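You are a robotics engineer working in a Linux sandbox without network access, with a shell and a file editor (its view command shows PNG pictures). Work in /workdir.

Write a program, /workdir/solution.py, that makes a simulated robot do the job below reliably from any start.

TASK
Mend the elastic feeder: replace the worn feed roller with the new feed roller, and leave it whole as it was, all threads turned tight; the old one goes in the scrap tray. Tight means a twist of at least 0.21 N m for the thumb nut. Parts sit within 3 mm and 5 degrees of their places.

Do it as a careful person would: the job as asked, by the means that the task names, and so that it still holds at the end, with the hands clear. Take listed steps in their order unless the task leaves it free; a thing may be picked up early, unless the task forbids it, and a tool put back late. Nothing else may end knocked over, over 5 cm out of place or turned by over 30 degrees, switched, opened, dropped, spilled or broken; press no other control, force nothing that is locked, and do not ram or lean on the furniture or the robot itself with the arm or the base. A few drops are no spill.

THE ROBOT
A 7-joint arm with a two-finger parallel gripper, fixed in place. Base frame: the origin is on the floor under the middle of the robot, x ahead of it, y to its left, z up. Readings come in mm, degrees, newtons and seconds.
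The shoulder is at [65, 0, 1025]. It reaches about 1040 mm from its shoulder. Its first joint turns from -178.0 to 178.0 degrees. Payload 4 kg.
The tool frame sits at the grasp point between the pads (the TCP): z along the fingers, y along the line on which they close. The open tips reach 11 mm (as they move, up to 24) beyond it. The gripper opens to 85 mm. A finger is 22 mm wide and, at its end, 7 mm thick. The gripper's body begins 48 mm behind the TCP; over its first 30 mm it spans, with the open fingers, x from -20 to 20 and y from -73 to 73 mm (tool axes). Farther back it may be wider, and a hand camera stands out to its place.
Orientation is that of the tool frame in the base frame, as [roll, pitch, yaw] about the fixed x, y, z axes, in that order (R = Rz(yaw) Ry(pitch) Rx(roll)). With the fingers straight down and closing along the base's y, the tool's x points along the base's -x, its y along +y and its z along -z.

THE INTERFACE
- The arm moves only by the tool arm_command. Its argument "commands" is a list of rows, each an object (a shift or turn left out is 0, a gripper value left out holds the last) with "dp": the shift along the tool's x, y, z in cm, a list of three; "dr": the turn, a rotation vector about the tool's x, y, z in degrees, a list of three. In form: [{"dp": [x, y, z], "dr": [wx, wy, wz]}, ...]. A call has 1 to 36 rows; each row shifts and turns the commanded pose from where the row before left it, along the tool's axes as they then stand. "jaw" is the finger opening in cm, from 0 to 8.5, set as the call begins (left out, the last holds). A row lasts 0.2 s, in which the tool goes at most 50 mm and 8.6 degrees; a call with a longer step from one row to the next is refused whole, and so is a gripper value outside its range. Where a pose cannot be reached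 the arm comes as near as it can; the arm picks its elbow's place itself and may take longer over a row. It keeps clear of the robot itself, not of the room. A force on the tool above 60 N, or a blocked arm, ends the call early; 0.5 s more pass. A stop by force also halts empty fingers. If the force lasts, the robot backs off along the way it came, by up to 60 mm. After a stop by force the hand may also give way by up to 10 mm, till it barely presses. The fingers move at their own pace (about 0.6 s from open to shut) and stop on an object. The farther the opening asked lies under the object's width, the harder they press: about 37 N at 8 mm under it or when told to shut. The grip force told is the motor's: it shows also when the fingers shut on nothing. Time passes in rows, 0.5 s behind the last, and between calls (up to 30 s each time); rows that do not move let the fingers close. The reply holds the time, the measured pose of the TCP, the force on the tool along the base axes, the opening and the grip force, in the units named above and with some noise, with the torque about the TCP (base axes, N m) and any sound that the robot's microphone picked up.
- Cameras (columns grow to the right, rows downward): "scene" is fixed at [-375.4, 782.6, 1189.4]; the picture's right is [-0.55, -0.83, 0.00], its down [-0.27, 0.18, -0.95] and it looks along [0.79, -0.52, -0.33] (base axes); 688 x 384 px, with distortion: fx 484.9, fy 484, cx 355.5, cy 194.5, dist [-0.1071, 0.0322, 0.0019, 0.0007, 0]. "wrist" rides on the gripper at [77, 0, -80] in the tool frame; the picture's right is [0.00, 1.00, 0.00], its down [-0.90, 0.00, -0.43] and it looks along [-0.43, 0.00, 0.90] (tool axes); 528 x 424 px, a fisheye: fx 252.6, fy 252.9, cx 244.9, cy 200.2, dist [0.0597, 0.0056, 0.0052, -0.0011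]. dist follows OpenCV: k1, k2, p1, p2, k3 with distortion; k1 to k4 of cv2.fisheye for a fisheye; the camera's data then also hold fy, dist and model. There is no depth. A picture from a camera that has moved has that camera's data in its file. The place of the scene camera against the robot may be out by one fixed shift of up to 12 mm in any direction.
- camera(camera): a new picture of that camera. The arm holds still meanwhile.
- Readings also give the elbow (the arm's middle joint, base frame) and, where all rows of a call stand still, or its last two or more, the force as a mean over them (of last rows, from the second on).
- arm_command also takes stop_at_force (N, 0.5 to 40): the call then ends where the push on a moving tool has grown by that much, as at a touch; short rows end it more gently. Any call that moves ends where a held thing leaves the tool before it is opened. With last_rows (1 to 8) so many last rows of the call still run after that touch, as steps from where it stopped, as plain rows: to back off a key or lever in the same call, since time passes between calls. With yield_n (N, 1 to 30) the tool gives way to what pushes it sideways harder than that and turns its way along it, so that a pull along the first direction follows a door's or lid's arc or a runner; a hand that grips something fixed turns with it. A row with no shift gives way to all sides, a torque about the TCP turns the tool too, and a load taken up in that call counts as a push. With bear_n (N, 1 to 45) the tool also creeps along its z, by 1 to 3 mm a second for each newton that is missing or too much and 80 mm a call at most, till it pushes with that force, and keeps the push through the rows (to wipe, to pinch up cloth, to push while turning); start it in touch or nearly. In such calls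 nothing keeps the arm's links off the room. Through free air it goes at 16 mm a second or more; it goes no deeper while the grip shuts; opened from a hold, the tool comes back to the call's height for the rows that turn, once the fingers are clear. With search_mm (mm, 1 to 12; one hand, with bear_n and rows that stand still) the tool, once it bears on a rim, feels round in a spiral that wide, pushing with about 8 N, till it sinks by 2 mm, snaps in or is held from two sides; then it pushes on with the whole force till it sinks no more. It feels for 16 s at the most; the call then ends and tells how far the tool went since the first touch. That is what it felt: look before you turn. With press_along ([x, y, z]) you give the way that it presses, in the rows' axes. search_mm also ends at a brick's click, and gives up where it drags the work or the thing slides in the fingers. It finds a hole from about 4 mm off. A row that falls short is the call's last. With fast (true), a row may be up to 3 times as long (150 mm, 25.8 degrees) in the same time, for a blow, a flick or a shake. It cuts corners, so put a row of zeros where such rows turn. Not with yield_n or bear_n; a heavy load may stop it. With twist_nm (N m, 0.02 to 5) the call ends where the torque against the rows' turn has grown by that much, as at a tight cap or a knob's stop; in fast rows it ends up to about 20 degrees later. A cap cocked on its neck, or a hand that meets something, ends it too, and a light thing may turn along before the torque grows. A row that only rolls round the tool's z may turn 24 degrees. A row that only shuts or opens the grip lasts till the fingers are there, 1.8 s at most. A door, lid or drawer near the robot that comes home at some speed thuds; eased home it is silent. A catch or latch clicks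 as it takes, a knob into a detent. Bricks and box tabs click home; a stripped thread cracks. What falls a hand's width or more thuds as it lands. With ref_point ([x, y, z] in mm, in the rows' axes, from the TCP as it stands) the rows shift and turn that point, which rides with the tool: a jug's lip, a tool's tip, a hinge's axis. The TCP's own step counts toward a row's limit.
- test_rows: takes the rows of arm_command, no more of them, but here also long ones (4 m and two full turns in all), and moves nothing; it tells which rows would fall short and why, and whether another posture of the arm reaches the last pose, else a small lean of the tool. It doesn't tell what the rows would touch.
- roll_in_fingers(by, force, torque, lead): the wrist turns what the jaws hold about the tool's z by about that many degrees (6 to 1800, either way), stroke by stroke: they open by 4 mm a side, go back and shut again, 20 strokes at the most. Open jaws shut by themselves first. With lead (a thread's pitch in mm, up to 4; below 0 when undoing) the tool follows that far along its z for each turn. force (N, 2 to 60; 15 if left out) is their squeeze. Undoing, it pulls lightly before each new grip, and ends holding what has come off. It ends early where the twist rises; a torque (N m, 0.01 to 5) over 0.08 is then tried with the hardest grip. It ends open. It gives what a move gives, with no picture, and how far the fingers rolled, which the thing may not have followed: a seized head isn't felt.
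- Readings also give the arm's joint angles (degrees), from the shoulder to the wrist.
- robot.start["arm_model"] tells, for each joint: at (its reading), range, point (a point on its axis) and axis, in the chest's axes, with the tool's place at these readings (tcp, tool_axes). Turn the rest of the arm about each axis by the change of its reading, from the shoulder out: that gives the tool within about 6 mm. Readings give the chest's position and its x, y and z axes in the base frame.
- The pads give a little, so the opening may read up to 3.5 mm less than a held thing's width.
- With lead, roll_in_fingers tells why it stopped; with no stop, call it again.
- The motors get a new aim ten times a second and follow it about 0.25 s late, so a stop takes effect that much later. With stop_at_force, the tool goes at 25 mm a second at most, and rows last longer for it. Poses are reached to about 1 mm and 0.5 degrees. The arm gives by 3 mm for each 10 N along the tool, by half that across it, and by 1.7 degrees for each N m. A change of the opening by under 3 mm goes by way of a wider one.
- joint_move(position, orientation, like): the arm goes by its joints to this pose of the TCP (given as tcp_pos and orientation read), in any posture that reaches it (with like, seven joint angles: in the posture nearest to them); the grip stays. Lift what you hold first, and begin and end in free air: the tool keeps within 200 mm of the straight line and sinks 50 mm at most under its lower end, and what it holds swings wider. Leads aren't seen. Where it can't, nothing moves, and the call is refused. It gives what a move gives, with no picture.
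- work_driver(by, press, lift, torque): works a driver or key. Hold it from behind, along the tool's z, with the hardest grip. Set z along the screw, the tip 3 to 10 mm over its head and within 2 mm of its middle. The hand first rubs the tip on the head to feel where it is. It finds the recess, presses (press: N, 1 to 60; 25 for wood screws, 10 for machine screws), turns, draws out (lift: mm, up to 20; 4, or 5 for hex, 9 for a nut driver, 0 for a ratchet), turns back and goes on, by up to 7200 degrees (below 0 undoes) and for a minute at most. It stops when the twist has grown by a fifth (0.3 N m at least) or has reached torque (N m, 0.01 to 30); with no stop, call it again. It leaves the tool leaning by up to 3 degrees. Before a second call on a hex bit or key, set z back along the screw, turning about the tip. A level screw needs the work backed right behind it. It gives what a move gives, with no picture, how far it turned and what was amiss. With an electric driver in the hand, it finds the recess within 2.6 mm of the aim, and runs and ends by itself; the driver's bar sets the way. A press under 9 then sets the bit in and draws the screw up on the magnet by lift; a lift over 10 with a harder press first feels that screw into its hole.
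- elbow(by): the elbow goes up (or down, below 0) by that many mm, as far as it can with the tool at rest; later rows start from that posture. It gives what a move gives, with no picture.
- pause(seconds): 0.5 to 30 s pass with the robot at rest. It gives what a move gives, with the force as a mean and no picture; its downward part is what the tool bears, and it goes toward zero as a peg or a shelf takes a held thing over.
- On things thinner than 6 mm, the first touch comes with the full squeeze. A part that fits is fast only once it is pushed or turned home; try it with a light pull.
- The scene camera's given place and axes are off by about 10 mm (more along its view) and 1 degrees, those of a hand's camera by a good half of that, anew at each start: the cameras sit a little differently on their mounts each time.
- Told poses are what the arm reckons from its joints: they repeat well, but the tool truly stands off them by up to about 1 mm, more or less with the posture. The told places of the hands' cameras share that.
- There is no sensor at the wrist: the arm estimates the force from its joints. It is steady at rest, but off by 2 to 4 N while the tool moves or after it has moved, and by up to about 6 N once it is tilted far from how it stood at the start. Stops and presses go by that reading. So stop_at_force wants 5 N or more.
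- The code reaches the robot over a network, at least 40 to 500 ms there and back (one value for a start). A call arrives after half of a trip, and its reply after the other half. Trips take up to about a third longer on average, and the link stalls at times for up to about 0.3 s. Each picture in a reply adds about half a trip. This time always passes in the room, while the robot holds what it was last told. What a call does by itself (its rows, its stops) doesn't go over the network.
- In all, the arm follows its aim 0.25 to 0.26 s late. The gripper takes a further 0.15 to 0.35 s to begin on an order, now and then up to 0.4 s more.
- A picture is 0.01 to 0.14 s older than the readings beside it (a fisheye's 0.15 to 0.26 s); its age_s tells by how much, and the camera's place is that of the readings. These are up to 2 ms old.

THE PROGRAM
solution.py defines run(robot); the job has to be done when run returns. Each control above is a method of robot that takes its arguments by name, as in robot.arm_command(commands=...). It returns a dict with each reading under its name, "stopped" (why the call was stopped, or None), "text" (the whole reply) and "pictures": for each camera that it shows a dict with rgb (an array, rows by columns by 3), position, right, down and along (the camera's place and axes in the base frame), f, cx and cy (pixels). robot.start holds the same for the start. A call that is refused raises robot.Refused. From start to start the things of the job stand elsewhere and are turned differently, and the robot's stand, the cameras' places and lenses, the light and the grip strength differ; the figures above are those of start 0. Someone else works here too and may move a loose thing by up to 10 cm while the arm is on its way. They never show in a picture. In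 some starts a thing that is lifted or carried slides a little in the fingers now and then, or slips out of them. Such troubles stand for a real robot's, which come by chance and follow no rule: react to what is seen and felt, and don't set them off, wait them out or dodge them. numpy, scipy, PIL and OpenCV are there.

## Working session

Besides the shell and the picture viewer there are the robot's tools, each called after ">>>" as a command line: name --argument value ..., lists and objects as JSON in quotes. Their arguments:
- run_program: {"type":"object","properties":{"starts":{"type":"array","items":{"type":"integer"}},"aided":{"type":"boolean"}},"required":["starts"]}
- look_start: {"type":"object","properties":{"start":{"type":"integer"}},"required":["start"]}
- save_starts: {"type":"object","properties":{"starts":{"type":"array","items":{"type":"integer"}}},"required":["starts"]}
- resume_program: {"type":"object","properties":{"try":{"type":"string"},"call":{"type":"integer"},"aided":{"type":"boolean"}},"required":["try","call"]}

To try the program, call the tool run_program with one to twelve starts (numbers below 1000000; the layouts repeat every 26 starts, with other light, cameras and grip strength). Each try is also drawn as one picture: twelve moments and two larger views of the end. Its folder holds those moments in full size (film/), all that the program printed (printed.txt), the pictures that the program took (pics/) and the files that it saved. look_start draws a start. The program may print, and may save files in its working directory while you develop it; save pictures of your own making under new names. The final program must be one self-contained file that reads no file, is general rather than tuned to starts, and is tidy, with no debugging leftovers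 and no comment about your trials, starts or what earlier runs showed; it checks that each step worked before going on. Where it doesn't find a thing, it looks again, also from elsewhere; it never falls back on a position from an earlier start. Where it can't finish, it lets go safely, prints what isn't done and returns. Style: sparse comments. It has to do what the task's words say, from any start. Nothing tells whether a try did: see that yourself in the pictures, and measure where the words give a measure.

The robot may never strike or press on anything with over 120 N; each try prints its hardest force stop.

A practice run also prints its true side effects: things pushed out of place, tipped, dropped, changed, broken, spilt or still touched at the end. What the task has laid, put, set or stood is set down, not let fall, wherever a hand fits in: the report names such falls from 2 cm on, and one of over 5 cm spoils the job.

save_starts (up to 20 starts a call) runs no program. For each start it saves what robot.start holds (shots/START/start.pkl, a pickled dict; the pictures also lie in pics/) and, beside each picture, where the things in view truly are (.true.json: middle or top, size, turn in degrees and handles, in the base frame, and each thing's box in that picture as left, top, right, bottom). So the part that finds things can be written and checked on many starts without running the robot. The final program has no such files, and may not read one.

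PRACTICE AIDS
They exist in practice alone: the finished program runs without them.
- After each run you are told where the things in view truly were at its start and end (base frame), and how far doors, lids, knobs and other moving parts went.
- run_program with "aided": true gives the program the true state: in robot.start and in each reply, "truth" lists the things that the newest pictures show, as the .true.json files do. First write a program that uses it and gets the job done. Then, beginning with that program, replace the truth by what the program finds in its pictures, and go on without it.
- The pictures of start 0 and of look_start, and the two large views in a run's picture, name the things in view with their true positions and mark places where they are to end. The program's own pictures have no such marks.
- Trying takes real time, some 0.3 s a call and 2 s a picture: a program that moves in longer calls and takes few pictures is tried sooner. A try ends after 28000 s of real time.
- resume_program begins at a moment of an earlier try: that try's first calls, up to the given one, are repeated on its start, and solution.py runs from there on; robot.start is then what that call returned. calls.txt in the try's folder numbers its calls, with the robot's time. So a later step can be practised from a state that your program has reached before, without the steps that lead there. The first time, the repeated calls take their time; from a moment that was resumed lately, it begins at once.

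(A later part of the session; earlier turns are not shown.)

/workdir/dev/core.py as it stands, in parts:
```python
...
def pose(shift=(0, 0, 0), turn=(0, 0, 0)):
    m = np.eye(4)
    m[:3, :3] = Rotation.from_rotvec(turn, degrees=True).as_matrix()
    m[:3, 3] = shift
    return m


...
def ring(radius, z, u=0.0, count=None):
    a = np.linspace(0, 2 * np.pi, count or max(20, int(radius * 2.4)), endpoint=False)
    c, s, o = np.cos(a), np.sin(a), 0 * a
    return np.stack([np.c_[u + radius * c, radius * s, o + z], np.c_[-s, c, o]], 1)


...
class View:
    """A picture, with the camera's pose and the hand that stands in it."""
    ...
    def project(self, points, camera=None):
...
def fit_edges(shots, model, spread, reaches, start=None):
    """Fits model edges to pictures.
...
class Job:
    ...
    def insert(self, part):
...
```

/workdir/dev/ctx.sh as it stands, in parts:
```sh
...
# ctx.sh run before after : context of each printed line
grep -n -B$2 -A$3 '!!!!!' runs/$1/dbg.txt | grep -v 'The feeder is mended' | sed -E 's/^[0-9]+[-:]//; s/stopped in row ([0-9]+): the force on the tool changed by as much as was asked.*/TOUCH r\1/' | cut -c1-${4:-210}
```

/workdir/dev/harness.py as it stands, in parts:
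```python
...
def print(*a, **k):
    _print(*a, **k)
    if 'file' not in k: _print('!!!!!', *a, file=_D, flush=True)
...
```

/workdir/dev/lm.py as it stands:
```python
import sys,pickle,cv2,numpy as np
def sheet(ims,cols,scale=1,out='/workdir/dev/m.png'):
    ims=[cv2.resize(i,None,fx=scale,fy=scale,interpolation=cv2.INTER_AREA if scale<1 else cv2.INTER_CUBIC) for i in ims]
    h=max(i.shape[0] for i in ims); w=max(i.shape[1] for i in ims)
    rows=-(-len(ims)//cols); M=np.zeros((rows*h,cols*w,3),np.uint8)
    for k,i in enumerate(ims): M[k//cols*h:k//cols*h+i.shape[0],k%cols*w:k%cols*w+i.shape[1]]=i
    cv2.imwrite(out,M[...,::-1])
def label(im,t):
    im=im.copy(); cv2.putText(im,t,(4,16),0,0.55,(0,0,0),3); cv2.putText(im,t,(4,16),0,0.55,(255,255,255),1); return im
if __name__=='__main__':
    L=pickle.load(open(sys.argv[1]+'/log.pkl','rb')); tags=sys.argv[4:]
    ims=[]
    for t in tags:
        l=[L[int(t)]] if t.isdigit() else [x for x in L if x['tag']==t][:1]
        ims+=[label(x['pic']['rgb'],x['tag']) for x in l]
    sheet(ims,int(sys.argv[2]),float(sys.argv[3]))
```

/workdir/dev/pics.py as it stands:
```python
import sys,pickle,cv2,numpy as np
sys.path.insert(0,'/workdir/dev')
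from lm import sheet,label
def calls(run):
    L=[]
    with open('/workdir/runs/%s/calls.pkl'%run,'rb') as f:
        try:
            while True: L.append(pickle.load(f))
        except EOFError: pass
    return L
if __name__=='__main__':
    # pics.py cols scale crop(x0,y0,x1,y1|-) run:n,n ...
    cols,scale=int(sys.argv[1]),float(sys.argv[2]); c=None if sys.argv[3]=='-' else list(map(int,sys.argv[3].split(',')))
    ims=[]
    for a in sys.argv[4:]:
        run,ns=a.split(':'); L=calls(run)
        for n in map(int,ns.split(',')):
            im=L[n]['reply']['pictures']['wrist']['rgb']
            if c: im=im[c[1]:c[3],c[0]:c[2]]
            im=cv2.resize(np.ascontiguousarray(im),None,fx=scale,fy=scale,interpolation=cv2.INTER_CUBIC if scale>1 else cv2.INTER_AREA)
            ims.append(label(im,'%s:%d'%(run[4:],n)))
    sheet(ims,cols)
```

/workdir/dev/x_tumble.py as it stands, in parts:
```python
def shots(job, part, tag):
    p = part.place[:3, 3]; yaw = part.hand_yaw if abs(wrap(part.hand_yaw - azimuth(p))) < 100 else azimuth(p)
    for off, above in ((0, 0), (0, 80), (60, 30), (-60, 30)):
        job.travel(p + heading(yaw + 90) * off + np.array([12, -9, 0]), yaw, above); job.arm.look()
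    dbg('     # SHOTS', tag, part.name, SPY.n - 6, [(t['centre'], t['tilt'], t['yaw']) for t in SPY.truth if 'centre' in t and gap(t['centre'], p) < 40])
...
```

View /workdir/runs/018_start2/film.png

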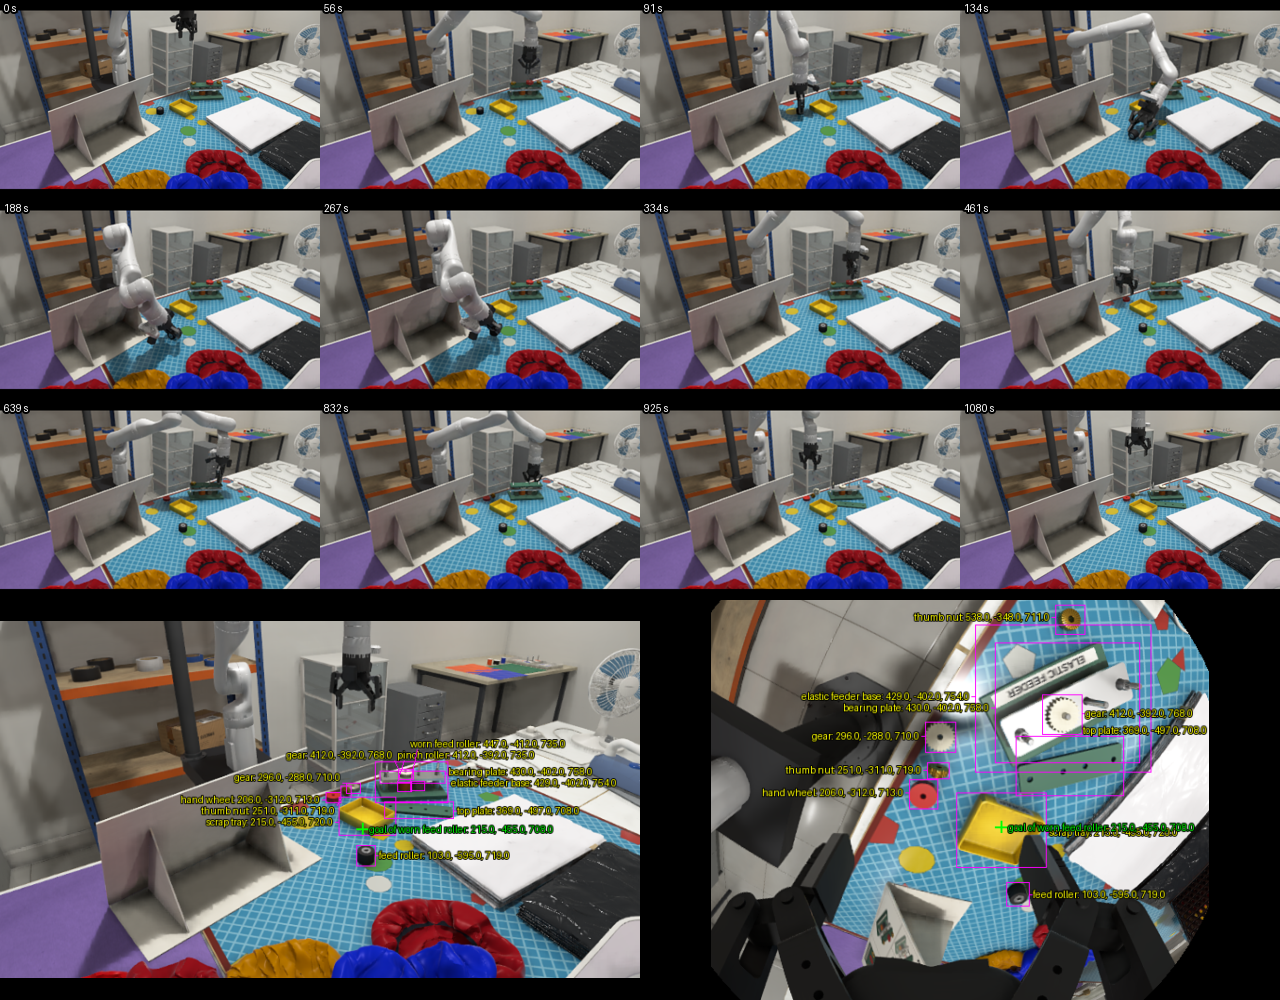

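```bash
cd /workdir && grep -n 'spot\|SHOTS\|=====\|!!!' runs/018_start2/dbg.txt runs/018_start31/dbg.txt | cut -c1-150; grep -n -B22 -A3 'SHOTS flipped hand wheel' runs/018_start31/dbg.txt | sed -E 's/^[0-9]+[-:]//; s/stopped in row ([0-9]+): the force on the tool changed by as much as was asked.*/TOUCH r\1/' | cut -c1-200
```

```text
runs/018_start2/dbg.txt:1:===== find the feeder, the new roller and the tray real 0
runs/018_start2/dbg.txt:35:===== tumble new feed roller real 69
runs/018_start2/dbg.txt:47:     # spot [  34.5 -616.8  704. ] -164 cost 755 
runs/018_start2/dbg.txt:85:     # SHOTS edge new feed roller 59 [([34.0, -616.0, 724.0], 90, 106.0)]
runs/018_start2/dbg.txt:94:     # spot [  34.5 -616.8  704. ] -164 cost 755 
runs/018_start2/dbg.txt:125:     # SHOTS flipped new feed roller 91 [([34.0, -617.0, 842.0], 90, 106.0)]
runs/018_start2/dbg.txt:139:     # spot [  34.5 -616.8  704. ] -164 cost 755 
runs/018_start2/dbg.txt:181:     # SHOTS upright new feed roller 138 [([37.0, -617.0, 719.0], 0, 7.0)]
runs/018_start2/dbg.txt:188:===== tumble hand wheel real 214
runs/018_start2/dbg.txt:198:     # spot [ 204.5 -311.8  704. ] -149 cost 5853 
runs/018_start2/dbg.txt:228:     # SHOTS edge hand wheel 175 [([204.0, -310.0, 726.0], 90, -59.0)]
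runs/018_start2/dbg.txt:237:     # spot [ 204.5 -311.8  704. ] -149 cost 5853 
runs/018_start2/dbg.txt:266:     # SHOTS flipped hand wheel 206 [([204.0, -313.0, 713.0], 180, -134.0)]
runs/018_start2/dbg.txt:280:     # spot [ 204.5 -311.8  704. ] -149 cost 5853 
runs/018_start2/dbg.txt:320:     # SHOTS upright hand wheel 252 [([206.0, -312.0, 713.0], 0, 36.0)]
runs/018_start2/dbg.txt:328:===== tumble thumb nut real 340
runs/018_start2/dbg.txt:355:     # spot [ 254.5 -311.8  704. ] -164 cost 8676 
runs/018_start2/dbg.txt:371:!!!!! EXP the arm met something
runs/018_start2/dbg.txt:374:===== take off the thumb nut real 527
runs/018_start2/dbg.txt:400:     # spot [ 369.5 -496.8  704. ] -44 cost 215 
runs/018_start2/dbg.txt:401:     # spot [ 139.5 -586.8  704. ] -59 cost 363 
runs/018_start2/dbg.txt:402:     # spot [ 539.5 -346.8  704. ] 31 cost 156 
runs/018_start2/dbg.txt:416:===== take off the top plate real 688
runs/018_start2/dbg.txt:425:     # spot [ 369.5 -496.8  704. ] -44 cost 215 
runs/018_start2/dbg.txt:438:===== tumble gear real 706
runs/018_start2/dbg.txt:447:     # spot [ 294.5 -286.8  704. ] 31 cost 12851 
runs/018_start2/dbg.txt:475:     # SHOTS edge gear 373 [([298.0, -286.0, 724.0], 90, 121.0)]
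runs/018_start2/dbg.txt:482:     # spot [ 294.5 -286.8  704. ] 31 cost 12851 
runs/018_start2/dbg.txt:508:     # SHOTS flipped gear 401 [([294.0, -287.0, 710.0], 180, 56.0)]
runs/018_start2/dbg.txt:520:     # spot [ 294.5 -286.8  704. ] 31 cost 12851 
runs/018_start2/dbg.txt:555:     # SHOTS upright gear 442 [([296.0, -288.0, 710.0], 0, 173.0)]
runs/018_start2/dbg.txt:563:!!!!! The feeder is mended.
runs/018_start31/dbg.txt:1:===== find the feeder, the new roller and the tray real 0
runs/018_start31/dbg.txt:33:===== tumble new feed roller real 55
runs/018_start31/dbg.txt:46:     # spot [407.6 -68.8 704.2] -115 cost 159 
runs/018_start31/dbg.txt:76:     # SHOTS edge new feed roller 52 [([407.0, -69.0, 724.0], 90, -25.0)]
runs/018_start31/dbg.txt:83:     # spot [407.6 -68.8 704.2] -115 cost 159 
runs/018_start31/dbg.txt:109:     # SHOTS flipped new feed roller 80 [([407.0, -70.0, 719.0], 180, 52.0)]
runs/018_start31/dbg.txt:121:     # spot [407.6 -68.8 704.2] -115 cost 159 
runs/018_start31/dbg.txt:157:     # SHOTS upright new feed roller 122 [([407.0, -70.0, 719.0], 0, -103.0)]
runs/018_start31/dbg.txt:162:===== tumble hand wheel real 172
runs/018_start31/dbg.txt:172:     # spot [642.6 -68.8 704.2] 65 cost 4834 
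runs/018_start31/dbg.txt:205:     # SHOTS edge hand wheel 161 [([641.0, -67.0, 726.0], 90, 154.0)]
runs/018_start31/dbg.txt:214:     # spot [642.6 -68.8 704.2] 65 cost 4834 
runs/018_start31/dbg.txt:243:     # SHOTS flipped hand wheel 192 [([643.0, -68.0, 830.0], 90, 156.0)]
runs/018_start31/dbg.txt:257:     # spot [642.6 -68.8 704.2] 65 cost 4834 
runs/018_start31/dbg.txt:295:     # SHOTS upright hand wheel 236 [([643.0, -68.0, 713.0], 0, 75.0)]
runs/018_start31/dbg.txt:302:===== tumble thumb nut real 311
runs/018_start31/dbg.txt:328:     # spot [542.6 111.2 704.2] 50 cost 5389 
runs/018_start31/dbg.txt:357:     # SHOTS edge thumb nut 289 [([545.0, 110.0, 719.0], 90, -39.0)]
runs/018_start31/dbg.txt:364:     # spot [542.6 111.2 704.2] 50 cost 5389 
runs/018_start31/dbg.txt:391:     # SHOTS flipped thumb nut 318 [([543.0, 113.0, 829.0], 90, -40.0)]
runs/018_start31/dbg.txt:403:     # spot [542.6 111.2 704.2] 50 cost 5389 
runs/018_start31/dbg.txt:438:     # SHOTS upright thumb nut 359 [([543.0, 111.0, 711.0], 0, 5.0)]
runs/018_start31/dbg.txt:443:===== take off the thumb nut real 543
runs/018_start31/dbg.txt:469:     # spot [642.6  21.2 704.2] -40 cost 195 
runs/018_start31/dbg.txt:470:     # spot [ 402.6 -208.8  704.2] -40 cost 211 
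runs/018_start31/dbg.txt:471:     # spot [ 492.6 -298.8  704.2] -55 cost 208 
runs/018_start31/dbg.txt:485:===== take off the top plate real 705
runs/018_start31/dbg.txt:494:     # spot [642.6  21.2 704.2] -40 cost 195 
runs/018_start31/dbg.txt:507:===== tumble gear real 722
runs/018_start31/dbg.txt:516:     # spot [ 392.6 -443.8  704.2] -130 cost 6553 
runs/018_start31/dbg.txt:544:     # SHOTS edge gear 439 [([390.0, -445.0, 724.0], 90, -40.0)]
runs/018_start31/dbg.txt:551:     # spot [ 392.6 -443.8  704.2] -130 cost 6553 
runs/018_start31/dbg.txt:578:     # SHOTS flipped gear 468 [([394.0, -445.0, 710.0], 180, 46.0)]
runs/018_start31/dbg.txt:591:     # spot [ 392.6 -443.8  704.2] -130 cost 6553 
runs/018_start31/dbg.txt:627:     # SHOTS upright gear 511 [([393.0, -444.0, 710.0], 0, -121.0)]
runs/018_start31/dbg.txt:635:!!!!! The feeder is mended.
179 327 tumble/park/quarter_turn n=1 [642.4, -69.3, 746.1] [-180.0, 0.1, 65.1] F [0.5, -0.1, 1.7] w 57.6 j7 42  {'hardest press of base, trunk or arm so far': '63 N', 'stops so far': 1} 
180 329 park/quarter_turn/move n=7 sf=15 [648.2, -56.4, 744.9] [-179.8, 35.3, 64.9] F [-1.0, 1.5, 0.8] w 57.6 j7 38  {'hardest press of base, trunk or arm so far': '63 N', 'stops so far': 1} 
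181 330 park/quarter_turn/reach_down n=2 sf=10 [648.3, -56.6, 739.1] [-179.8, 35.2, 64.9] F [0.2, 1.2, 0.5] w 57.6 j7 37  {'hardest press of base, trunk or arm so far': '63 N', 'stops so far': 1} 
182 332 quarter_turn/grip/jaws n=1 jaw=3.5 [648.2, -56.6, 738.9] [-179.8, 35.2, 64.9] F [0.0, 1.4, -0.4] w 42.3 j7 37  {'hardest press of base, trunk or arm so far': '63 N', 'stops so far': 1} 
183 333 tumble/park/quarter_turn n=2 [648.6, -56.6, 758.9] [-179.8, 35.2, 64.9] F [-1.9, -1.8, 0.5] w 42.3 j7 38  {'hardest press of base, trunk or arm so far': '63 N', 'stops so far': 1} 
184 336 park/quarter_turn/move n=13 sf=15 [636.9, -81.2, 752.2] [180.0, -54.9, 64.8] F [0.9, 1.7, 3.7] w 42.3 j7 82  {'hardest press of base, trunk or arm so far': '63 N', 'stops so far': 1} 
185 339 park/quarter_turn/lower n=12 sf=5 [637.7, -81.5, 725.9] [-179.9, -54.8, 64.8] F [1.9, 2.8, 4.8] w 42.3 j7 84 TOUCH r12
     # lower left -1.0 
186 341 park/release/open_round n=5 jaw=5.8 [638.5, -80.0, 725.8] [-179.9, -54.8, 64.9] F [3.3, 2.3, 2.4] w 57.6 j7 84  {'hardest press of base, trunk or arm so far': '63 N', 'stops so far': 1} 
187 343 park/release/rise n=4 [636.7, -80.6, 846.8] [180.0, -54.7, 64.8] F [-1.6, 3.4, 4.7] w 57.6 j7 77  {'hardest press of base, trunk or arm so far': '63 N', 'stops so far': 1} 
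188 345 shots/travel/move n=9 [654.9, -77.8, 846.6] [-179.9, 0.3, 64.7] F [-1.6, 1.3, 1.4] w 57.6 j7 47  {'hardest press of base, trunk or arm so far': '63 N', 'stops so far': 1} 
189 pic tumble/shots/look
190 347 shots/travel/move n=4 [654.8, -77.3, 926.3] [-179.9, 0.2, 64.7] F [1.0, 0.6, 3.7] w 57.6 j7 50  {'hardest press of base, trunk or arm so far': '63 N', 'stops so far': 1} 
191 pic tumble/shots/look
192 348 shots/travel/move n=2 [599.9, -52.7, 926.0] [179.9, 0.3, 64.7] F [0.0, 1.1, 0.9] w 57.6 j7 44  {'hardest press of base, trunk or arm so far': '63 N', 'stops so far': 1} 
193 349 shots/travel/move n=4 [599.8, -52.6, 876.6] [-179.9, 0.3, 64.7] F [-0.3, 0.2, -0.3] w 57.6 j7 41  {'hardest press of base, trunk or arm so far': '63 N', 'stops so far': 1} 
194 pic tumble/shots/look
     # passable NO 
195 351 shots/travel/move n=4 [600.0, -51.7, 1029.5] [-180.0, 0.2, 64.7] F [0.1, 1.6, 1.7] w 57.6 j7 48  {'hardest press of base, trunk or arm so far': '63 N', 'stops so far': 1} 
196 353 shots/travel/move n=3 [708.6, -102.9, 1028.6] [-179.8, 0.1, 64.7] F [0.1, 0.6, 1.9] w 57.6 j7 68  {'hardest press of base, trunk or arm so far': '63 N', 'stops so far': 1} 
197 354 shots/travel/move n=6 [708.7, -103.4, 876.5] [-179.9, 0.2, 64.7] F [-1.7, 0.5, 1.7] w 57.6 j7 56  {'hardest press of base, trunk or arm so far': '63 N', 'stops so far': 1} 
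198 pic tumble/shots/look
     # SHOTS flipped hand wheel 192 [([643.0, -68.0, 830.0], 90, 156.0)]
     # passable NO 
199 356 tumble/travel/move n=4 [709.6, -103.3, 1028.6] [-179.9, 0.1, 64.7] F [1.1, 1.0, 0.5] w 57.6 j7 68  {'hardest press of base, trunk or arm so far': '63 N', 'stops so far': 1} 
200 357 tumble/travel/move n=2 [642.4, -69.0, 1029.1] [179.9, 0.4, 64.7] F [0.3, 0.8, 1.1] w 57.6 j7 52  {'hardest press of base, trunk or arm so far': '63 N', 'stops so far': 1} 
```

```bash
cd /workdir && grep -n -m1 -B8 -A3 'hardest press' runs/018_start31/dbg.txt | sed -E 's/^[0-9]+[-:]//; s/stopped in row ([0-9]+): the force on the tool changed by as much as was asked.*/TOUCH r\1/' | cut -c1-260; grep -o "'hardest press[^}]*" runs/018_start31/dbg.txt runs/018_start2/dbg.txt | uniq -c; grep -l 'hardest press' runs/*/dbg.txt; cat runs/018_start31/printed.txt | tail -5
```

```text
143 268 tumble/set_down/lower n=6 sf=5 [643.1, -67.0, 729.2] [-179.9, 0.1, 65.0] F [-0.9, 0.2, 1.6] w 44.0 j7 40 TOUCH r6
     # lower left -0.6 
144 270 tumble/quarter_turn/open_round n=5 jaw=5.8 [643.1, -67.1, 729.2] [-179.9, 0.1, 65.0] F [-1.5, 0.4, 1.5] w 58.0 j7 40   
145 271 tumble/quarter_turn n=1 [643.2, -67.2, 734.5] [-179.9, 0.1, 65.0] F [-0.3, 2.3, 0.3] w 58.0 j7 40   
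146 273 tumble/quarter_turn/move n=7 sf=15 [646.2, -60.8, 736.2] [-179.7, 35.2, 65.4] F [0.7, -0.2, 0.3] w 58.0 j7 36   
147 274 tumble/quarter_turn/reach_down n=2 sf=10 [646.1, -60.8, 730.0] [-179.8, 35.1, 65.4] F [-0.4, 0.3, -0.8] w 58.0 j7 36   
148 275 quarter_turn/grip/jaws n=1 jaw=3.5 [646.1, -60.7, 730.1] [-179.8, 35.1, 65.4] F [-0.4, 0.1, -1.3] w 44.0 j7 36   
149 277 tumble/quarter_turn n=4 [645.7, -61.1, 762.7] [-179.7, 35.1, 65.4] F [1.6, -1.8, -0.9] w 44.0 j7 37   
150 281 tumble/quarter_turn/move n=13 sf=15 [641.9, -92.5, 761.7] [176.7, -53.1, 68.5] F [-0.3, 4.3, 3.7] w 44.0 j7 84 stopped in row 13: the arm was blocked (upper arm on something outside); the commanded pose is now the measured one {'the upper arm leant on 
151 282 tumble/quarter_turn/move n=3 sf=15 [637.5, -86.2, 750.9] [178.9, -54.6, 66.2] F [1.2, 3.5, 4.9] w 44.0 j7 84  {'the upper arm leant on something, up to 34 N': '', 'hardest press of base, trunk or arm so far': '63 N', 'stops so far': 1} 
152 284 tumble/quarter_turn/move n=3 sf=15 [636.6, -84.8, 747.5] [179.7, -54.7, 65.1] F [2.9, 3.6, 4.3] w 44.0 j7 84  {'the upper arm leant on something, up to 43 N': '', 'hardest press of base, trunk or arm so far': '63 N', 'stops so far': 1} 
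153 286 tumble/quarter_turn/lower n=8 sf=5 [636.5, -83.8, 730.2] [-179.6, -55.7, 64.0] F [0.1, 2.5, 3.0] w 43.5 j7 85 TOUCH r8
    314 runs/018_start31/dbg.txt:'hardest press of base, trunk or arm so far': '63 N', 'stops so far': 1
runs/018_start31/dbg.txt
The feeder is mended.
```

```bash
cd /workdir && python - <<'E'
import sys; sys.path.insert(0,'dev')
from pics import calls
for run in ('018_start31','018_start2'):
    L=calls(run)
    print(run,[ (i,'/'.join(c['who'])[:12]) for i,c in enumerate(L) if c['name']=='camera' and i>25 and c['who'][-2] in('shots','tumble')])
E
```

```text
018_start31 [(51, 'tumble/shots'), (53, 'tumble/shots'), (56, 'tumble/shots'), (58, 'tumble/shots'), (79, 'tumble/shots'), (81, 'tumble/shots'), (84, 'tumble/shots'), (86, 'tumble/shots'), (90, 'tumble/look'), (96, 'tumble/look'), (121, 'tumble/shots'), (123, 'tumble/shots'), (126, 'tumble/shots'), (128, 'tumble/shots'), (132, 'tumble/look'), (158, 'tumble/shots'), (160, 'tumble/shots'), (163, 'tumble/shots'), (167, 'tumble/shots'), (189, 'tumble/shots'), (191, 'tumble/shots'), (194, 'tumble/shots'), (198, 'tumble/shots'), (203, 'tumble/look'), (209, 'tumble/look'), (233, 'tumble/shots'), (235, 'tumble/shots'), (238, 'tumble/shots'), (242, 'tumble/shots'), (247, 'tumble/look'), (288, 'tumble/shots'), (290, 'tumble/shots'), (293, 'tumble/shots'), (295, 'tumble/shots'), (316, 'tumble/shots'), (319, 'tumble/shots'), (322, 'tumble/shots'), (324, 'tumble/shots'), (328, 'tumble/look'), (334, 'tumble/look'), (358, 'tumble/shots'), (360, 'tumble/shots'), (363, 'tumble/shots'), (365, 'tumble/shots'), (369, 'tumble/look'), (437, 'tumble/shots'), (439, 'tumble/shots'), (443, 'tumble/shots'), (445, 'tumble/shots'), (467, 'tumble/shots'), (469, 'tumble/shots'), (472, 'tumble/shots'), (474, 'tumble/shots'),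 (479, 'tumble/look'), (485, 'tumble/look'), (510, 'tumble/shots'), (512, 'tumble/shots'), (515, 'tumble/shots'), (517, 'tumble/shots'), (521, 'tumble/look')]
018_start2 [(53, 'tumble/shots'), (55, 'tumble/shots'), (61, 'tumble/shots'), (65, 'tumble/shots'), (87, 'tumble/shots'), (89, 'tumble/shots'), (93, 'tumble/shots'), (97, 'tumble/shots'), (102, 'tumble/look'), (108, 'tumble/look'), (133, 'tumble/shots'), (135, 'tumble/shots'), (140, 'tumble/shots'), (144, 'tumble/shots'), (149, 'tumble/look'), (172, 'tumble/shots'), (174, 'tumble/shots'), (177, 'tumble/shots'), (181, 'tumble/shots'), (203, 'tumble/shots'), (205, 'tumble/shots'), (208, 'tumble/shots'), (212, 'tumble/shots'), (217, 'tumble/look'), (223, 'tumble/look'), (247, 'tumble/shots'), (249, 'tumble/shots'), (254, 'tumble/shots'), (258, 'tumble/shots'), (264, 'tumble/look'), (371, 'tumble/shots'), (373, 'tumble/shots'), (377, 'tumble/shots'), (379, 'tumble/shots'), (400, 'tumble/shots'), (402, 'tumble/shots'), (405, 'tumble/shots'), (407, 'tumble/shots'), (411, 'tumble/look'), (417, 'tumble/look'), (441, 'tumble/shots'), (443, 'tumble/shots'), (446, 'tumble/shots'), (448, 'tumble/shots'), (452, 'tumble/look')]
```

```bash
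cd /workdir && python - <<'E'
import sys; sys.path.insert(0,'dev')
from pics import calls
L=calls('018_start31')
for i in (149,150,151,152,153,184,185):
    r=L[i]['reply']; print(i,r['tcp_pos'],r['elbow'],r['joint angles'])
print(L[150]['reply']['text'])
print(L[0]['reply']['arm_model'])
E
ls runs/018_start31/film/
```

```text
149 [645.7, -61.1, 762.7] [462.0, -20.1, 1147.8] [-2.0, 73.5, -31.3, 48.7, 55.7, 92.3, 37.0]
150 [641.9, -92.5, 761.7] [240.0, -381.1, 1033.2] [-63.4, 89.7, -72.2, 76.4, 29.4, 49.7, 83.8]
151 [637.5, -86.2, 750.9] [237.0, -382.0, 1021.0] [-63.8, 91.4, -71.8, 76.9, 28.7, 49.0, 84.2]
152 [636.6, -84.8, 747.5] [236.0, -382.0, 1018.0] [-63.9, 91.7, -71.5, 77.0, 28.6, 48.6, 83.9]
153 [636.5, -83.8, 730.2] [235.0, -382.2, 1002.0] [-64.1, 94.0, -71.2, 76.5, 28.8, 47.9, 85.1]
184 [636.9, -81.2, 752.2] [236.1, -382.2, 1016.9] [-63.9, 91.9, -72.9, 77.6, 30.2, 48.7, 82.1]
185 [637.7, -81.5, 725.9] [239.0, -380.1, 999.0] [-63.5, 94.4, -71.8, 76.2, 30.8, 48.2, 84.0]
time: 280.7
tcp_pos: [641.9, -92.5, 761.7]
orientation: [176.7, -53.1, 68.5]
wrist_force: [-0.3, 4.3, 3.7]
mean force: [0.23, 1.9, 3.68]
ft_torque: [-0.86, 0.08, -0.08]
gripper_width: 44.0
grip_force: 26.4
joint angles: [-63.4, 89.7, -72.2, 76.4, 29.4, 49.7, 83.8]
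elbow: [240.0, -381.1, 1033.2]
joints allow a turn about the tool's z of: [320.0, -110.0]
the upper arm leant on something, up to 64 N
chest position: [0.1, 0.1, 1025.0]
chest axes: [[1.0, 0.0, 0.0], [0.0, 1.0, 0.0], [0.0, 0.0, 1.0]]
hardest press of base, trunk or arm so far: 63 N
stops so far: 1
stopped in row 13: the arm was blocked (upper arm on something outside); the commanded pose is now the measured one
{'at': [14.5, 28.46, 41.69, 79.99, -18.86, 78.58, -152.55], 'range': [[-175.0, 175.0], [-126.0, 126.0], [-175.0, 175.0], [2.0, 145.0], [-175.0, 175.0], [-117.0, 117.0], [-175.0, 175.0]], 'point': [[60.0, 0.0, -128.4], [61.3, -5.2, 0.0], [160.0, 13.7, 185.0], [259.5, 44.4, 367.9], [443.3, -44.2, 324.7], [535.5, -91.9, 303.7], [535.6, -91.8, 136.3]], 'axis': [[0.0, 0.0, 1.0], [-0.2504, 0.9681, 0.0], [-0.4614, -0.1193, -0.8791], [0.3792, 0.8693, -0.317], [-0.8701, 0.4516, 0.1976], [0.4606, 0.8876, -0.0001], [-0.0003, 0.0002, 1.0]], 'slides': [False, False, False, False, False, False, False], 'tcp': [535.7, -91.8, -5.8], 'tool_axes': [[-1.0, -0.0004, -0.0003], [-0.0004, 1.0, -0.0002], [0.0003, -0.0002, -1.0]]}
00_0s.png
01_44s.png
02_84s.png
03_123s.png
04_174s.png
05_247s.png
06_307s.png
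07_424s.png
08_592s.png
09_736s.png
10_866s.png
11_1012s.png
```

View /workdir/runs/018_start31/film.png

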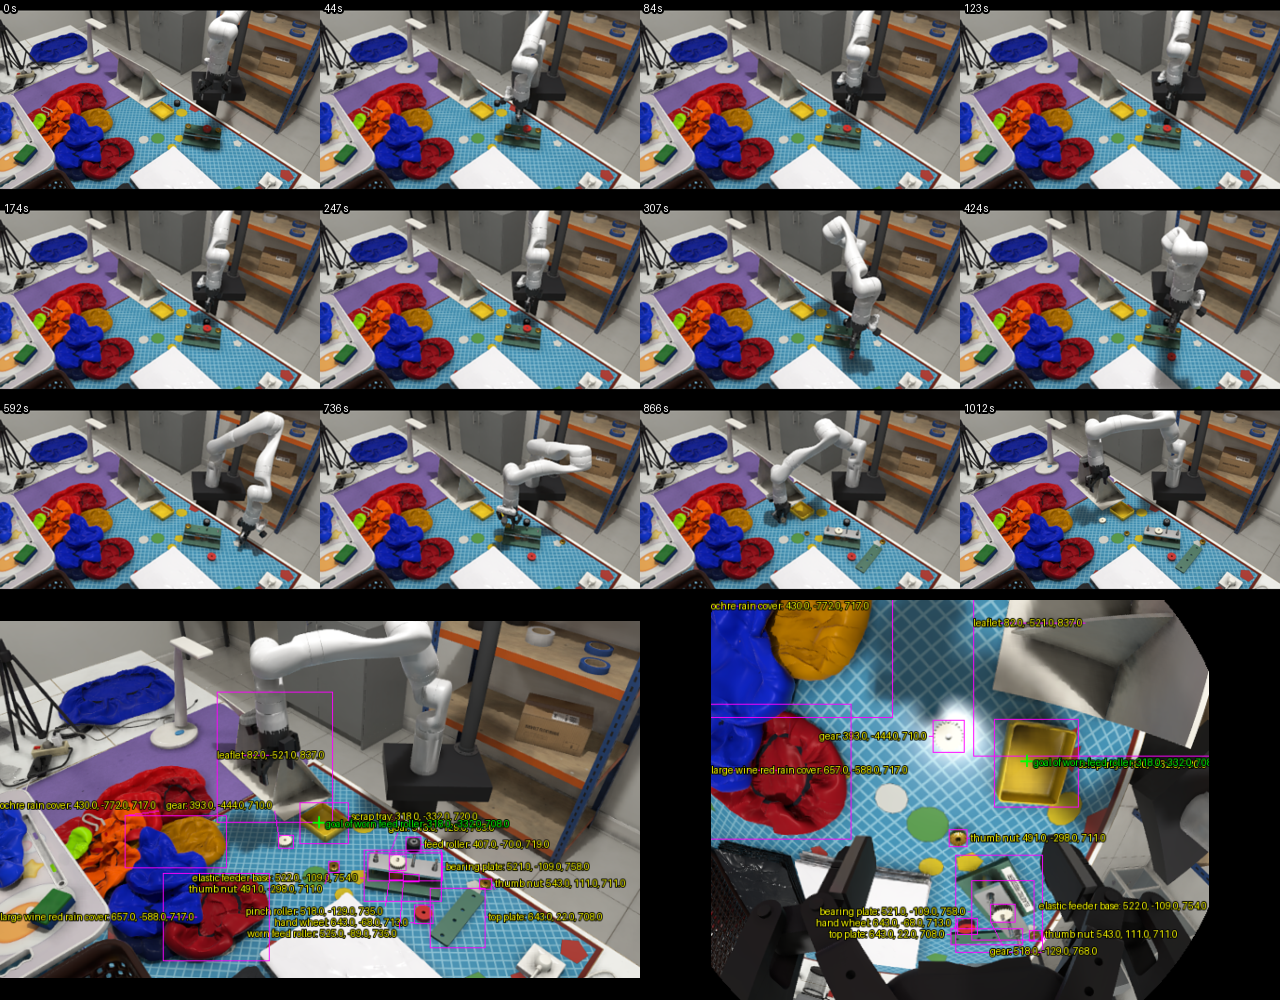

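```bash
cd /workdir && cat > dev/t_elb.py <<'E'
import sys,glob; sys.path.insert(0,'dev')
from pics import calls
import numpy as np
for d in sys.argv[1:]:
    for run in sorted(glob.glob('runs/'+d+'*')):
        L=calls(run[5:])
        E=np.array([c['reply']['elbow']+[c['reply']['joint angles'][2],i] for i,c in enumerate(L) if 'elbow' in c['reply'] and c['name']!='camera'])
        k=E[:,2].argmin()
        print(run[5:], 'min elbow',E[k,:3].round(),'at',int(E[k,4]),'j3 range',E[:,3].min(),E[:,3].max(), 'j3 by tenth',[int(x) for x in E[::max(len(E)//10,1),3]])
E
python dev/t_elb.py 014 018
```

```text
014_start1 min elbow [ -64. -400. 1064.] at 280 j3 range -92.3 90.6 j3 by tenth [20, -18, -49, -46, -46, -48, -47, -50, -64, -54, -35]
014_start25 min elbow [ 464. -104. 1078.] at 158 j3 range -92.9 93.5 j3 by tenth [-12, -25, -85, -49, -34, -22, -25, -25, -78, 69, -33]
014_start30 min elbow [ 475.   39. 1083.] at 176 j3 range -86.6 90.1 j3 by tenth [-2, 0, 59, -44, -61, -45, -63, -41, 86, -60, -20]
014_start31 min elbow [ 390.  246. 1110.] at 327 j3 range -83.5 95.9 j3 by tenth [41, 3, -12, -14, -5, -32, -3, 0, 64, -80, 1]
014_start34 min elbow [ 436.  170. 1109.] at 378 j3 range -92.3 99.9 j3 by tenth [20, 67, -86, -57, -40, -58, -50, -47, -44, -46, -43]
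014_start38 min elbow [ 469.  -57. 1105.] at 86 j3 range -84.0 65.1 j3 by tenth [-62, 58, -77, -56, -56, -39, -50, -17, -17, -4, -4]
014_start43 min elbow [ 197.  390. 1106.] at 307 j3 range -93.0 101.2 j3 by tenth [-15, -30, 81, -45, -35, -2, -23, -21, -11, -44, -46]
014_start45 min elbow [ 171. -398. 1104.] at 186 j3 range -81.1 90.7 j3 by tenth [19, 7, 64, -24, -28, -3, 13, 30, 20, -26, -13]
018_start2 min elbow [-218. -314.  987.] at 396 j3 range -81.9 82.0 j3 by tenth [1, 35, 12, 18, 19, 15, 68, 64, -47, -65, -59]
018_start31 min elbow [ 239. -380.  999.] at 185 j3 range -75.9 87.4 j3 by tenth [41, -21, 35, -50, -44, -68, 13, 61, 34, 53, 48]
```

```bash
cd /workdir && python - <<'E'
import sys; sys.path.insert(0,'dev')
from pics import calls
L=calls('018_start2')
for i in (300,301,302):
    print(L[i]['reply']['text']); print()
E
python dev/pics.py 4 0.6 - 018_start31:51,53,56,58,158,160,163,167,288,290,293,295,437,439,443,445
```

```text
time: 703.4
tcp_pos: [247.2, -314.3, 757.6]
orientation: [179.9, 35.3, -164.2]
wrist_force: [1.2, 1.3, -2.6]
ft_torque: [-0.16, 0.17, -0.19]
gripper_width: 29.2
grip_force: 41.9
joint angles: [-116.2, 55.6, -41.2, 121.8, -4.0, 19.7, -73.1]
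elbow: [-98.0, -306.1, 1265.9]
joints allow a turn about the tool's z of: [160.0, -320.0]
chest position: [-0.0, 0.1, 1024.7]
chest axes: [[1.0, 0.0, 0.0], [0.0, 1.0, 0.0], [0.0, 0.0, 1.0]]

time: 707.0
tcp_pos: [269.0, -306.8, 743.0]
orientation: [-178.6, -51.7, -165.9]
wrist_force: [-1.9, 0.0, 0.0]
mean force: [-9.67, 2.1, 5.73]
ft_torque: [-0.34, -0.44, -0.27]
gripper_width: 29.2
grip_force: 42.2
joint angles: [-10.8, 65.6, 29.1, 93.8, 11.4, 61.9, -141.0]
elbow: [435.9, -78.2, 1195.9]
joints allow a turn about the tool's z of: [100.0, -360.0]
chest position: [-0.0, 0.1, 1024.7]
chest axes: [[1.0, 0.0, 0.0], [0.0, 1.0, 0.0], [0.0, 0.0, 1.0]]
stopped in row 13: the force on the tool changed by as much as was asked; the commanded pose now lies on the row's line, as far along as the tool got

time: 709.3
tcp_pos: [265.9, -306.2, 741.7]
orientation: [-178.9, -51.8, -165.9]
wrist_force: [-4.1, 0.5, -2.6]
ft_torque: [-0.15, -0.12, -0.48]
gripper_width: 42.8
grip_force: 0.1
joint angles: [-11.0, 65.7, 29.1, 94.1, 11.3, 61.8, -141.0]
elbow: [437.0, -78.9, 1195.1]
joints allow a turn about the tool's z of: [100.0, -360.0]
chest position: [-0.1, 0.1, 1024.7]
chest axes: [[1.0, 0.0, 0.0001], [0.0, 1.0, 0.0], [-0.0001, 0.0, 1.0]]
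```

View /workdir/dev/m.png

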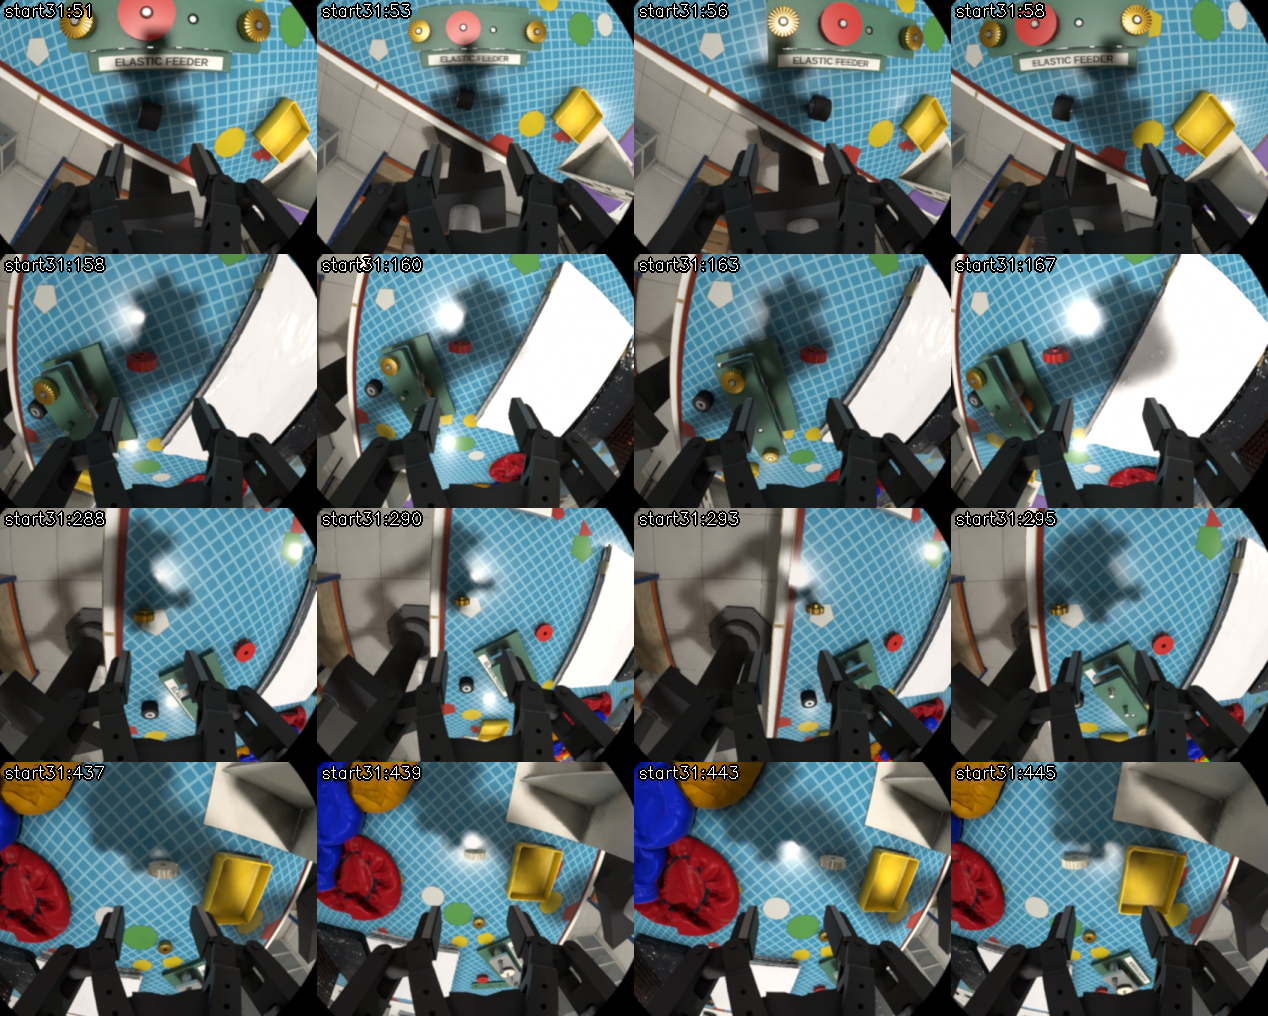

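```bash
cd /workdir && python dev/pics.py 6 1.3 165,120,325,330 018_start31:79,90,96,121,132,132,189,203,209,233,247,247,316,328,334,358,369,369,467,479,485,510,521,521
```

```text
(no output)
```

View /workdir/dev/m.png

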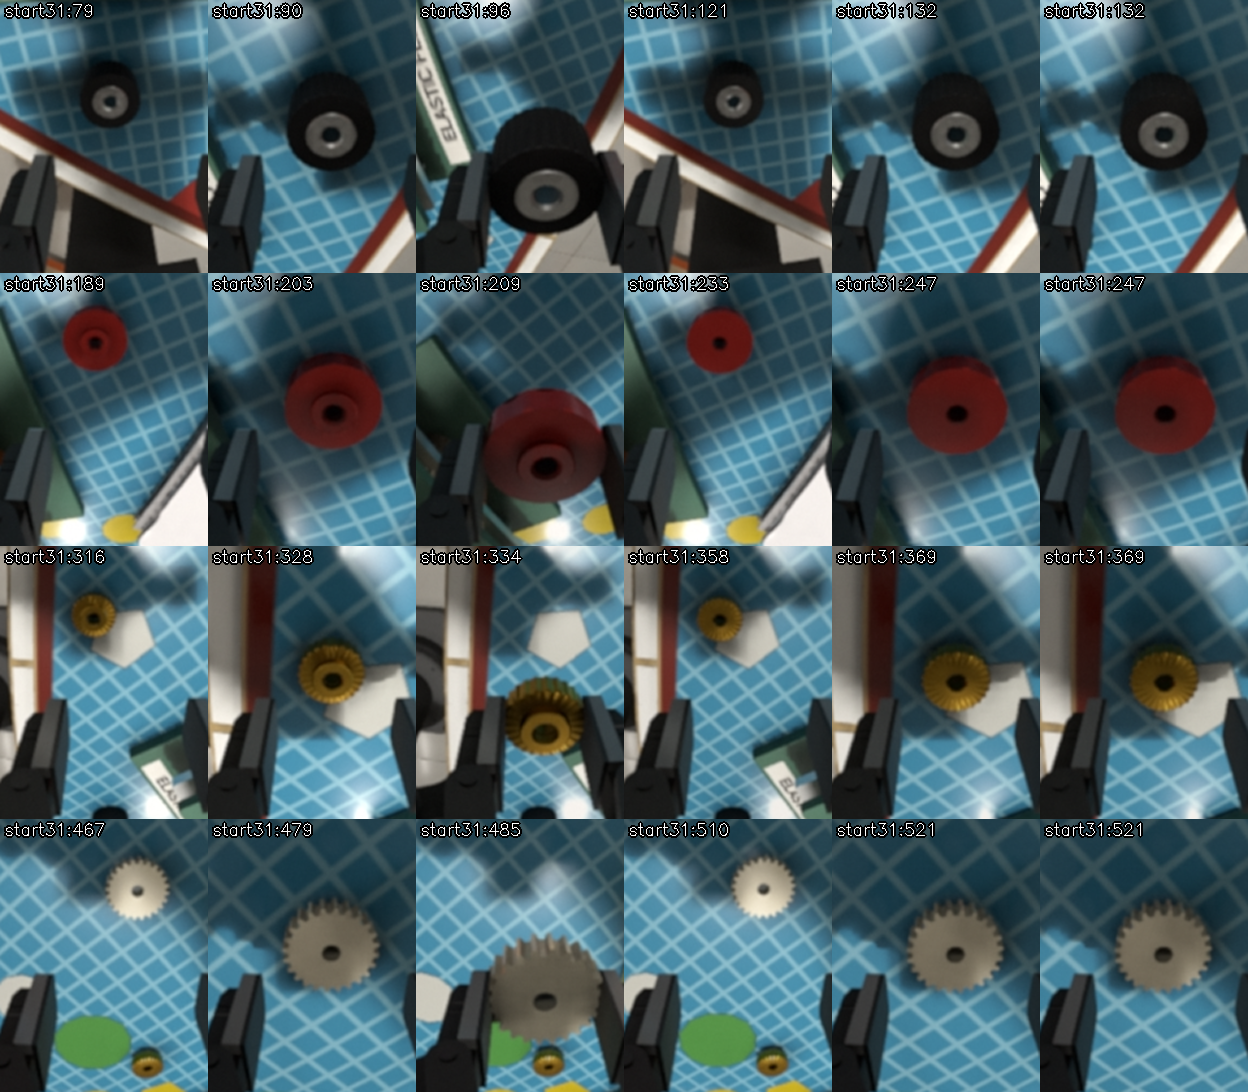

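```bash
cd /workdir && for f in runs/0{08,09,10,11,12,13,14}_*/dbg.txt; do [ -f $f ] && grep -H -B1 '!!!!!.*\(slipped\|slid\)' $f | grep -v '^--' | sed -E 's/runs\///; s/\/dbg.txt//; s/stopped in row ([0-9]+):/STOP r\1/' | cut -c1-200; done; ls runs | cut -c1-3 | uniq -c | tr '\n' ' '
```

```text
014_start25-185 502 park/travel/move n=12 [727.6, 119.0, 846.0] [180.0, -0.3, 91.1] F [0.0, 0.5, 0.4] w 28.8 j7 68  {'heard': 'thud'} 
014_start25:!!!!! gear: it slipped from the fingers; trying again
014_start38- 35 84 park/set_down n=22 sf=9 [718.6, -45.5, 743.3] [179.7, 0.1, 96.4] F [-0.9, -1.1, 5.8] w 36.7 j7 84 STOP r22 the force on the tool changed by as much as was asked; the commanded pose 
014_start38:!!!!! hand wheel: it slipped from the fingers; trying again
014_start38-100 358 park/travel/move n=19 [679.5, 60.6, 850.7] [179.9, 0.4, 137.4] F [0.5, -2.3, 1.0] w 23.5 j7 101 STOP r10 the held thing left the tool; the commanded pose is now the measured one {'
014_start38:!!!!! thumb nut: it slipped from the fingers; trying again
014_start38-259 703 fasten/pick/rise n=8 [690.2, 56.5, 835.7] [-179.9, -0.1, -40.1] F [-1.8, 0.3, 0.3] w 20.9 j7 -59 STOP r8 the held thing left the tool; the commanded pose is now the measured one  
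014_start38:!!!!! thumb nut: it slipped from the fingers; trying again
014_start43-113 384 park/set_down n=22 sf=9 [506.0, 33.2, 794.2] [179.8, 0.1, 123.4] F [2.5, 0.0, -0.1] w 43.3 j7 73 STOP r12 the held thing left the tool; the commanded pose is now the measured one  
014_start43:!!!!! top plate: it slipped from the fingers; trying again
014_start43-209 614 pick/rise n=8 [381.4, 408.9, 828.5] [179.8, -0.5, 63.4] F [2.8, 0.9, 0.4] w 43.3 j7 -1 STOP r8 the held thing left the tool; the commanded pose is now the measured one  
014_start43:!!!!! bearing plate: it slipped from the fingers; trying again
      1 002       1 004       1 005       1 006       1 007       1 008       2 009      12 010       5 011       4 012       3 013       8 014       9 015       9 016       2 017       2 018 
```

```bash
cd /workdir && python dev/pics.py 4 3 - 018_start31:158 >/dev/null; python - <<'E'
import sys; sys.path.insert(0,'dev')
from pics import calls
from lm import sheet,label
import cv2,numpy as np
from core import *
ims=[]
for run,ns,c in (('018_start31',(158,163,167),(641,-67,726)),('018_start2',(172,177,181),(204,-310,726)),('018_start31',(288,293,295),(545,110,719)),('018_start2',(441,446,448),(251,-311,719))):
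    L=calls(run)
    for n in ns:
        st=L[n]['state']; v=View(L[n]['reply']['pictures']['wrist'],st['tool']@st['mount'],st['tool'],st['width'])
        u=v.project(np.array([c],float))[0].astype(int)
        im=cv2.getRectSubPix(v.picture['rgb'],(70,70),tuple(map(float,u)))
        ims.append(cv2.resize(im,None,fx=3,fy=3,interpolation=cv2.INTER_CUBIC))
sheet(ims,6)
# height of the rim of flipped parts
for run,ns,c,r,h in (('018_start31',(189,194,198,203),(643,-68),21.7,18),('018_start2',(203,208,212,217),(204,-313),21.7,18),('018_start31',(316,322,324,328),(543,113),15,15)):
    L=calls(run); shots=[]
    for n in ns:
        st=L[n]['state']; shots.append(View(L[n]['reply']['pictures']['wrist'],st['tool']@st['mount'],st['tool'],st['width']))
    out=[]
    for rr,z in ((r,h-5),(4.3,h),(r*0.42 if r>20 else 7.5,h)):
        best=None
        for dx in (-2,0,2):
          for dy in (-2,0,2):
            x,f=fit_edges([(v,ring(rr,0)) for v in shots],lambda x:[(v.camera,pose(np.array([c[0]+dx,c[1]+dy,704+z])+x[:3])@np.diag([1+x[3]/rr,1+x[3]/rr,1,1])) for v in shots],[4,4,4,1],(3,2,2,1.5,1.5))
            if best is None or f.mean()>best[0]: best=(f.mean(),x[:2]+(dx,dy),z+x[2],rr+x[3])
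        out.append('q%.2f xy %s z %.1f r %.1f'%(best[0],best[1].round(1),best[2],best[3]))
    print(run,out)
E
```

```text
018_start31 ['q0.78 xy [ 0.  -0.3] z 14.9 r 21.6', 'q0.87 xy [ 0.1 -0.1] z 18.8 r 4.3', 'q0.42 xy [1.1 3.2] z 17.7 r 8.0']
018_start2 ['q0.72 xy [-0.1 -0.2] z 14.1 r 21.6', 'q0.81 xy [-0.1 -0.6] z 17.4 r 4.2', 'q0.41 xy [-3.9 -1.6] z 17.4 r 8.0']
018_start31 ['q0.75 xy [0.  0.4] z 10.4 r 14.9', 'q0.91 xy [0.  0.4] z 15.4 r 4.2', 'q0.56 xy [0.  0.5] z 16.6 r 8.3']
```

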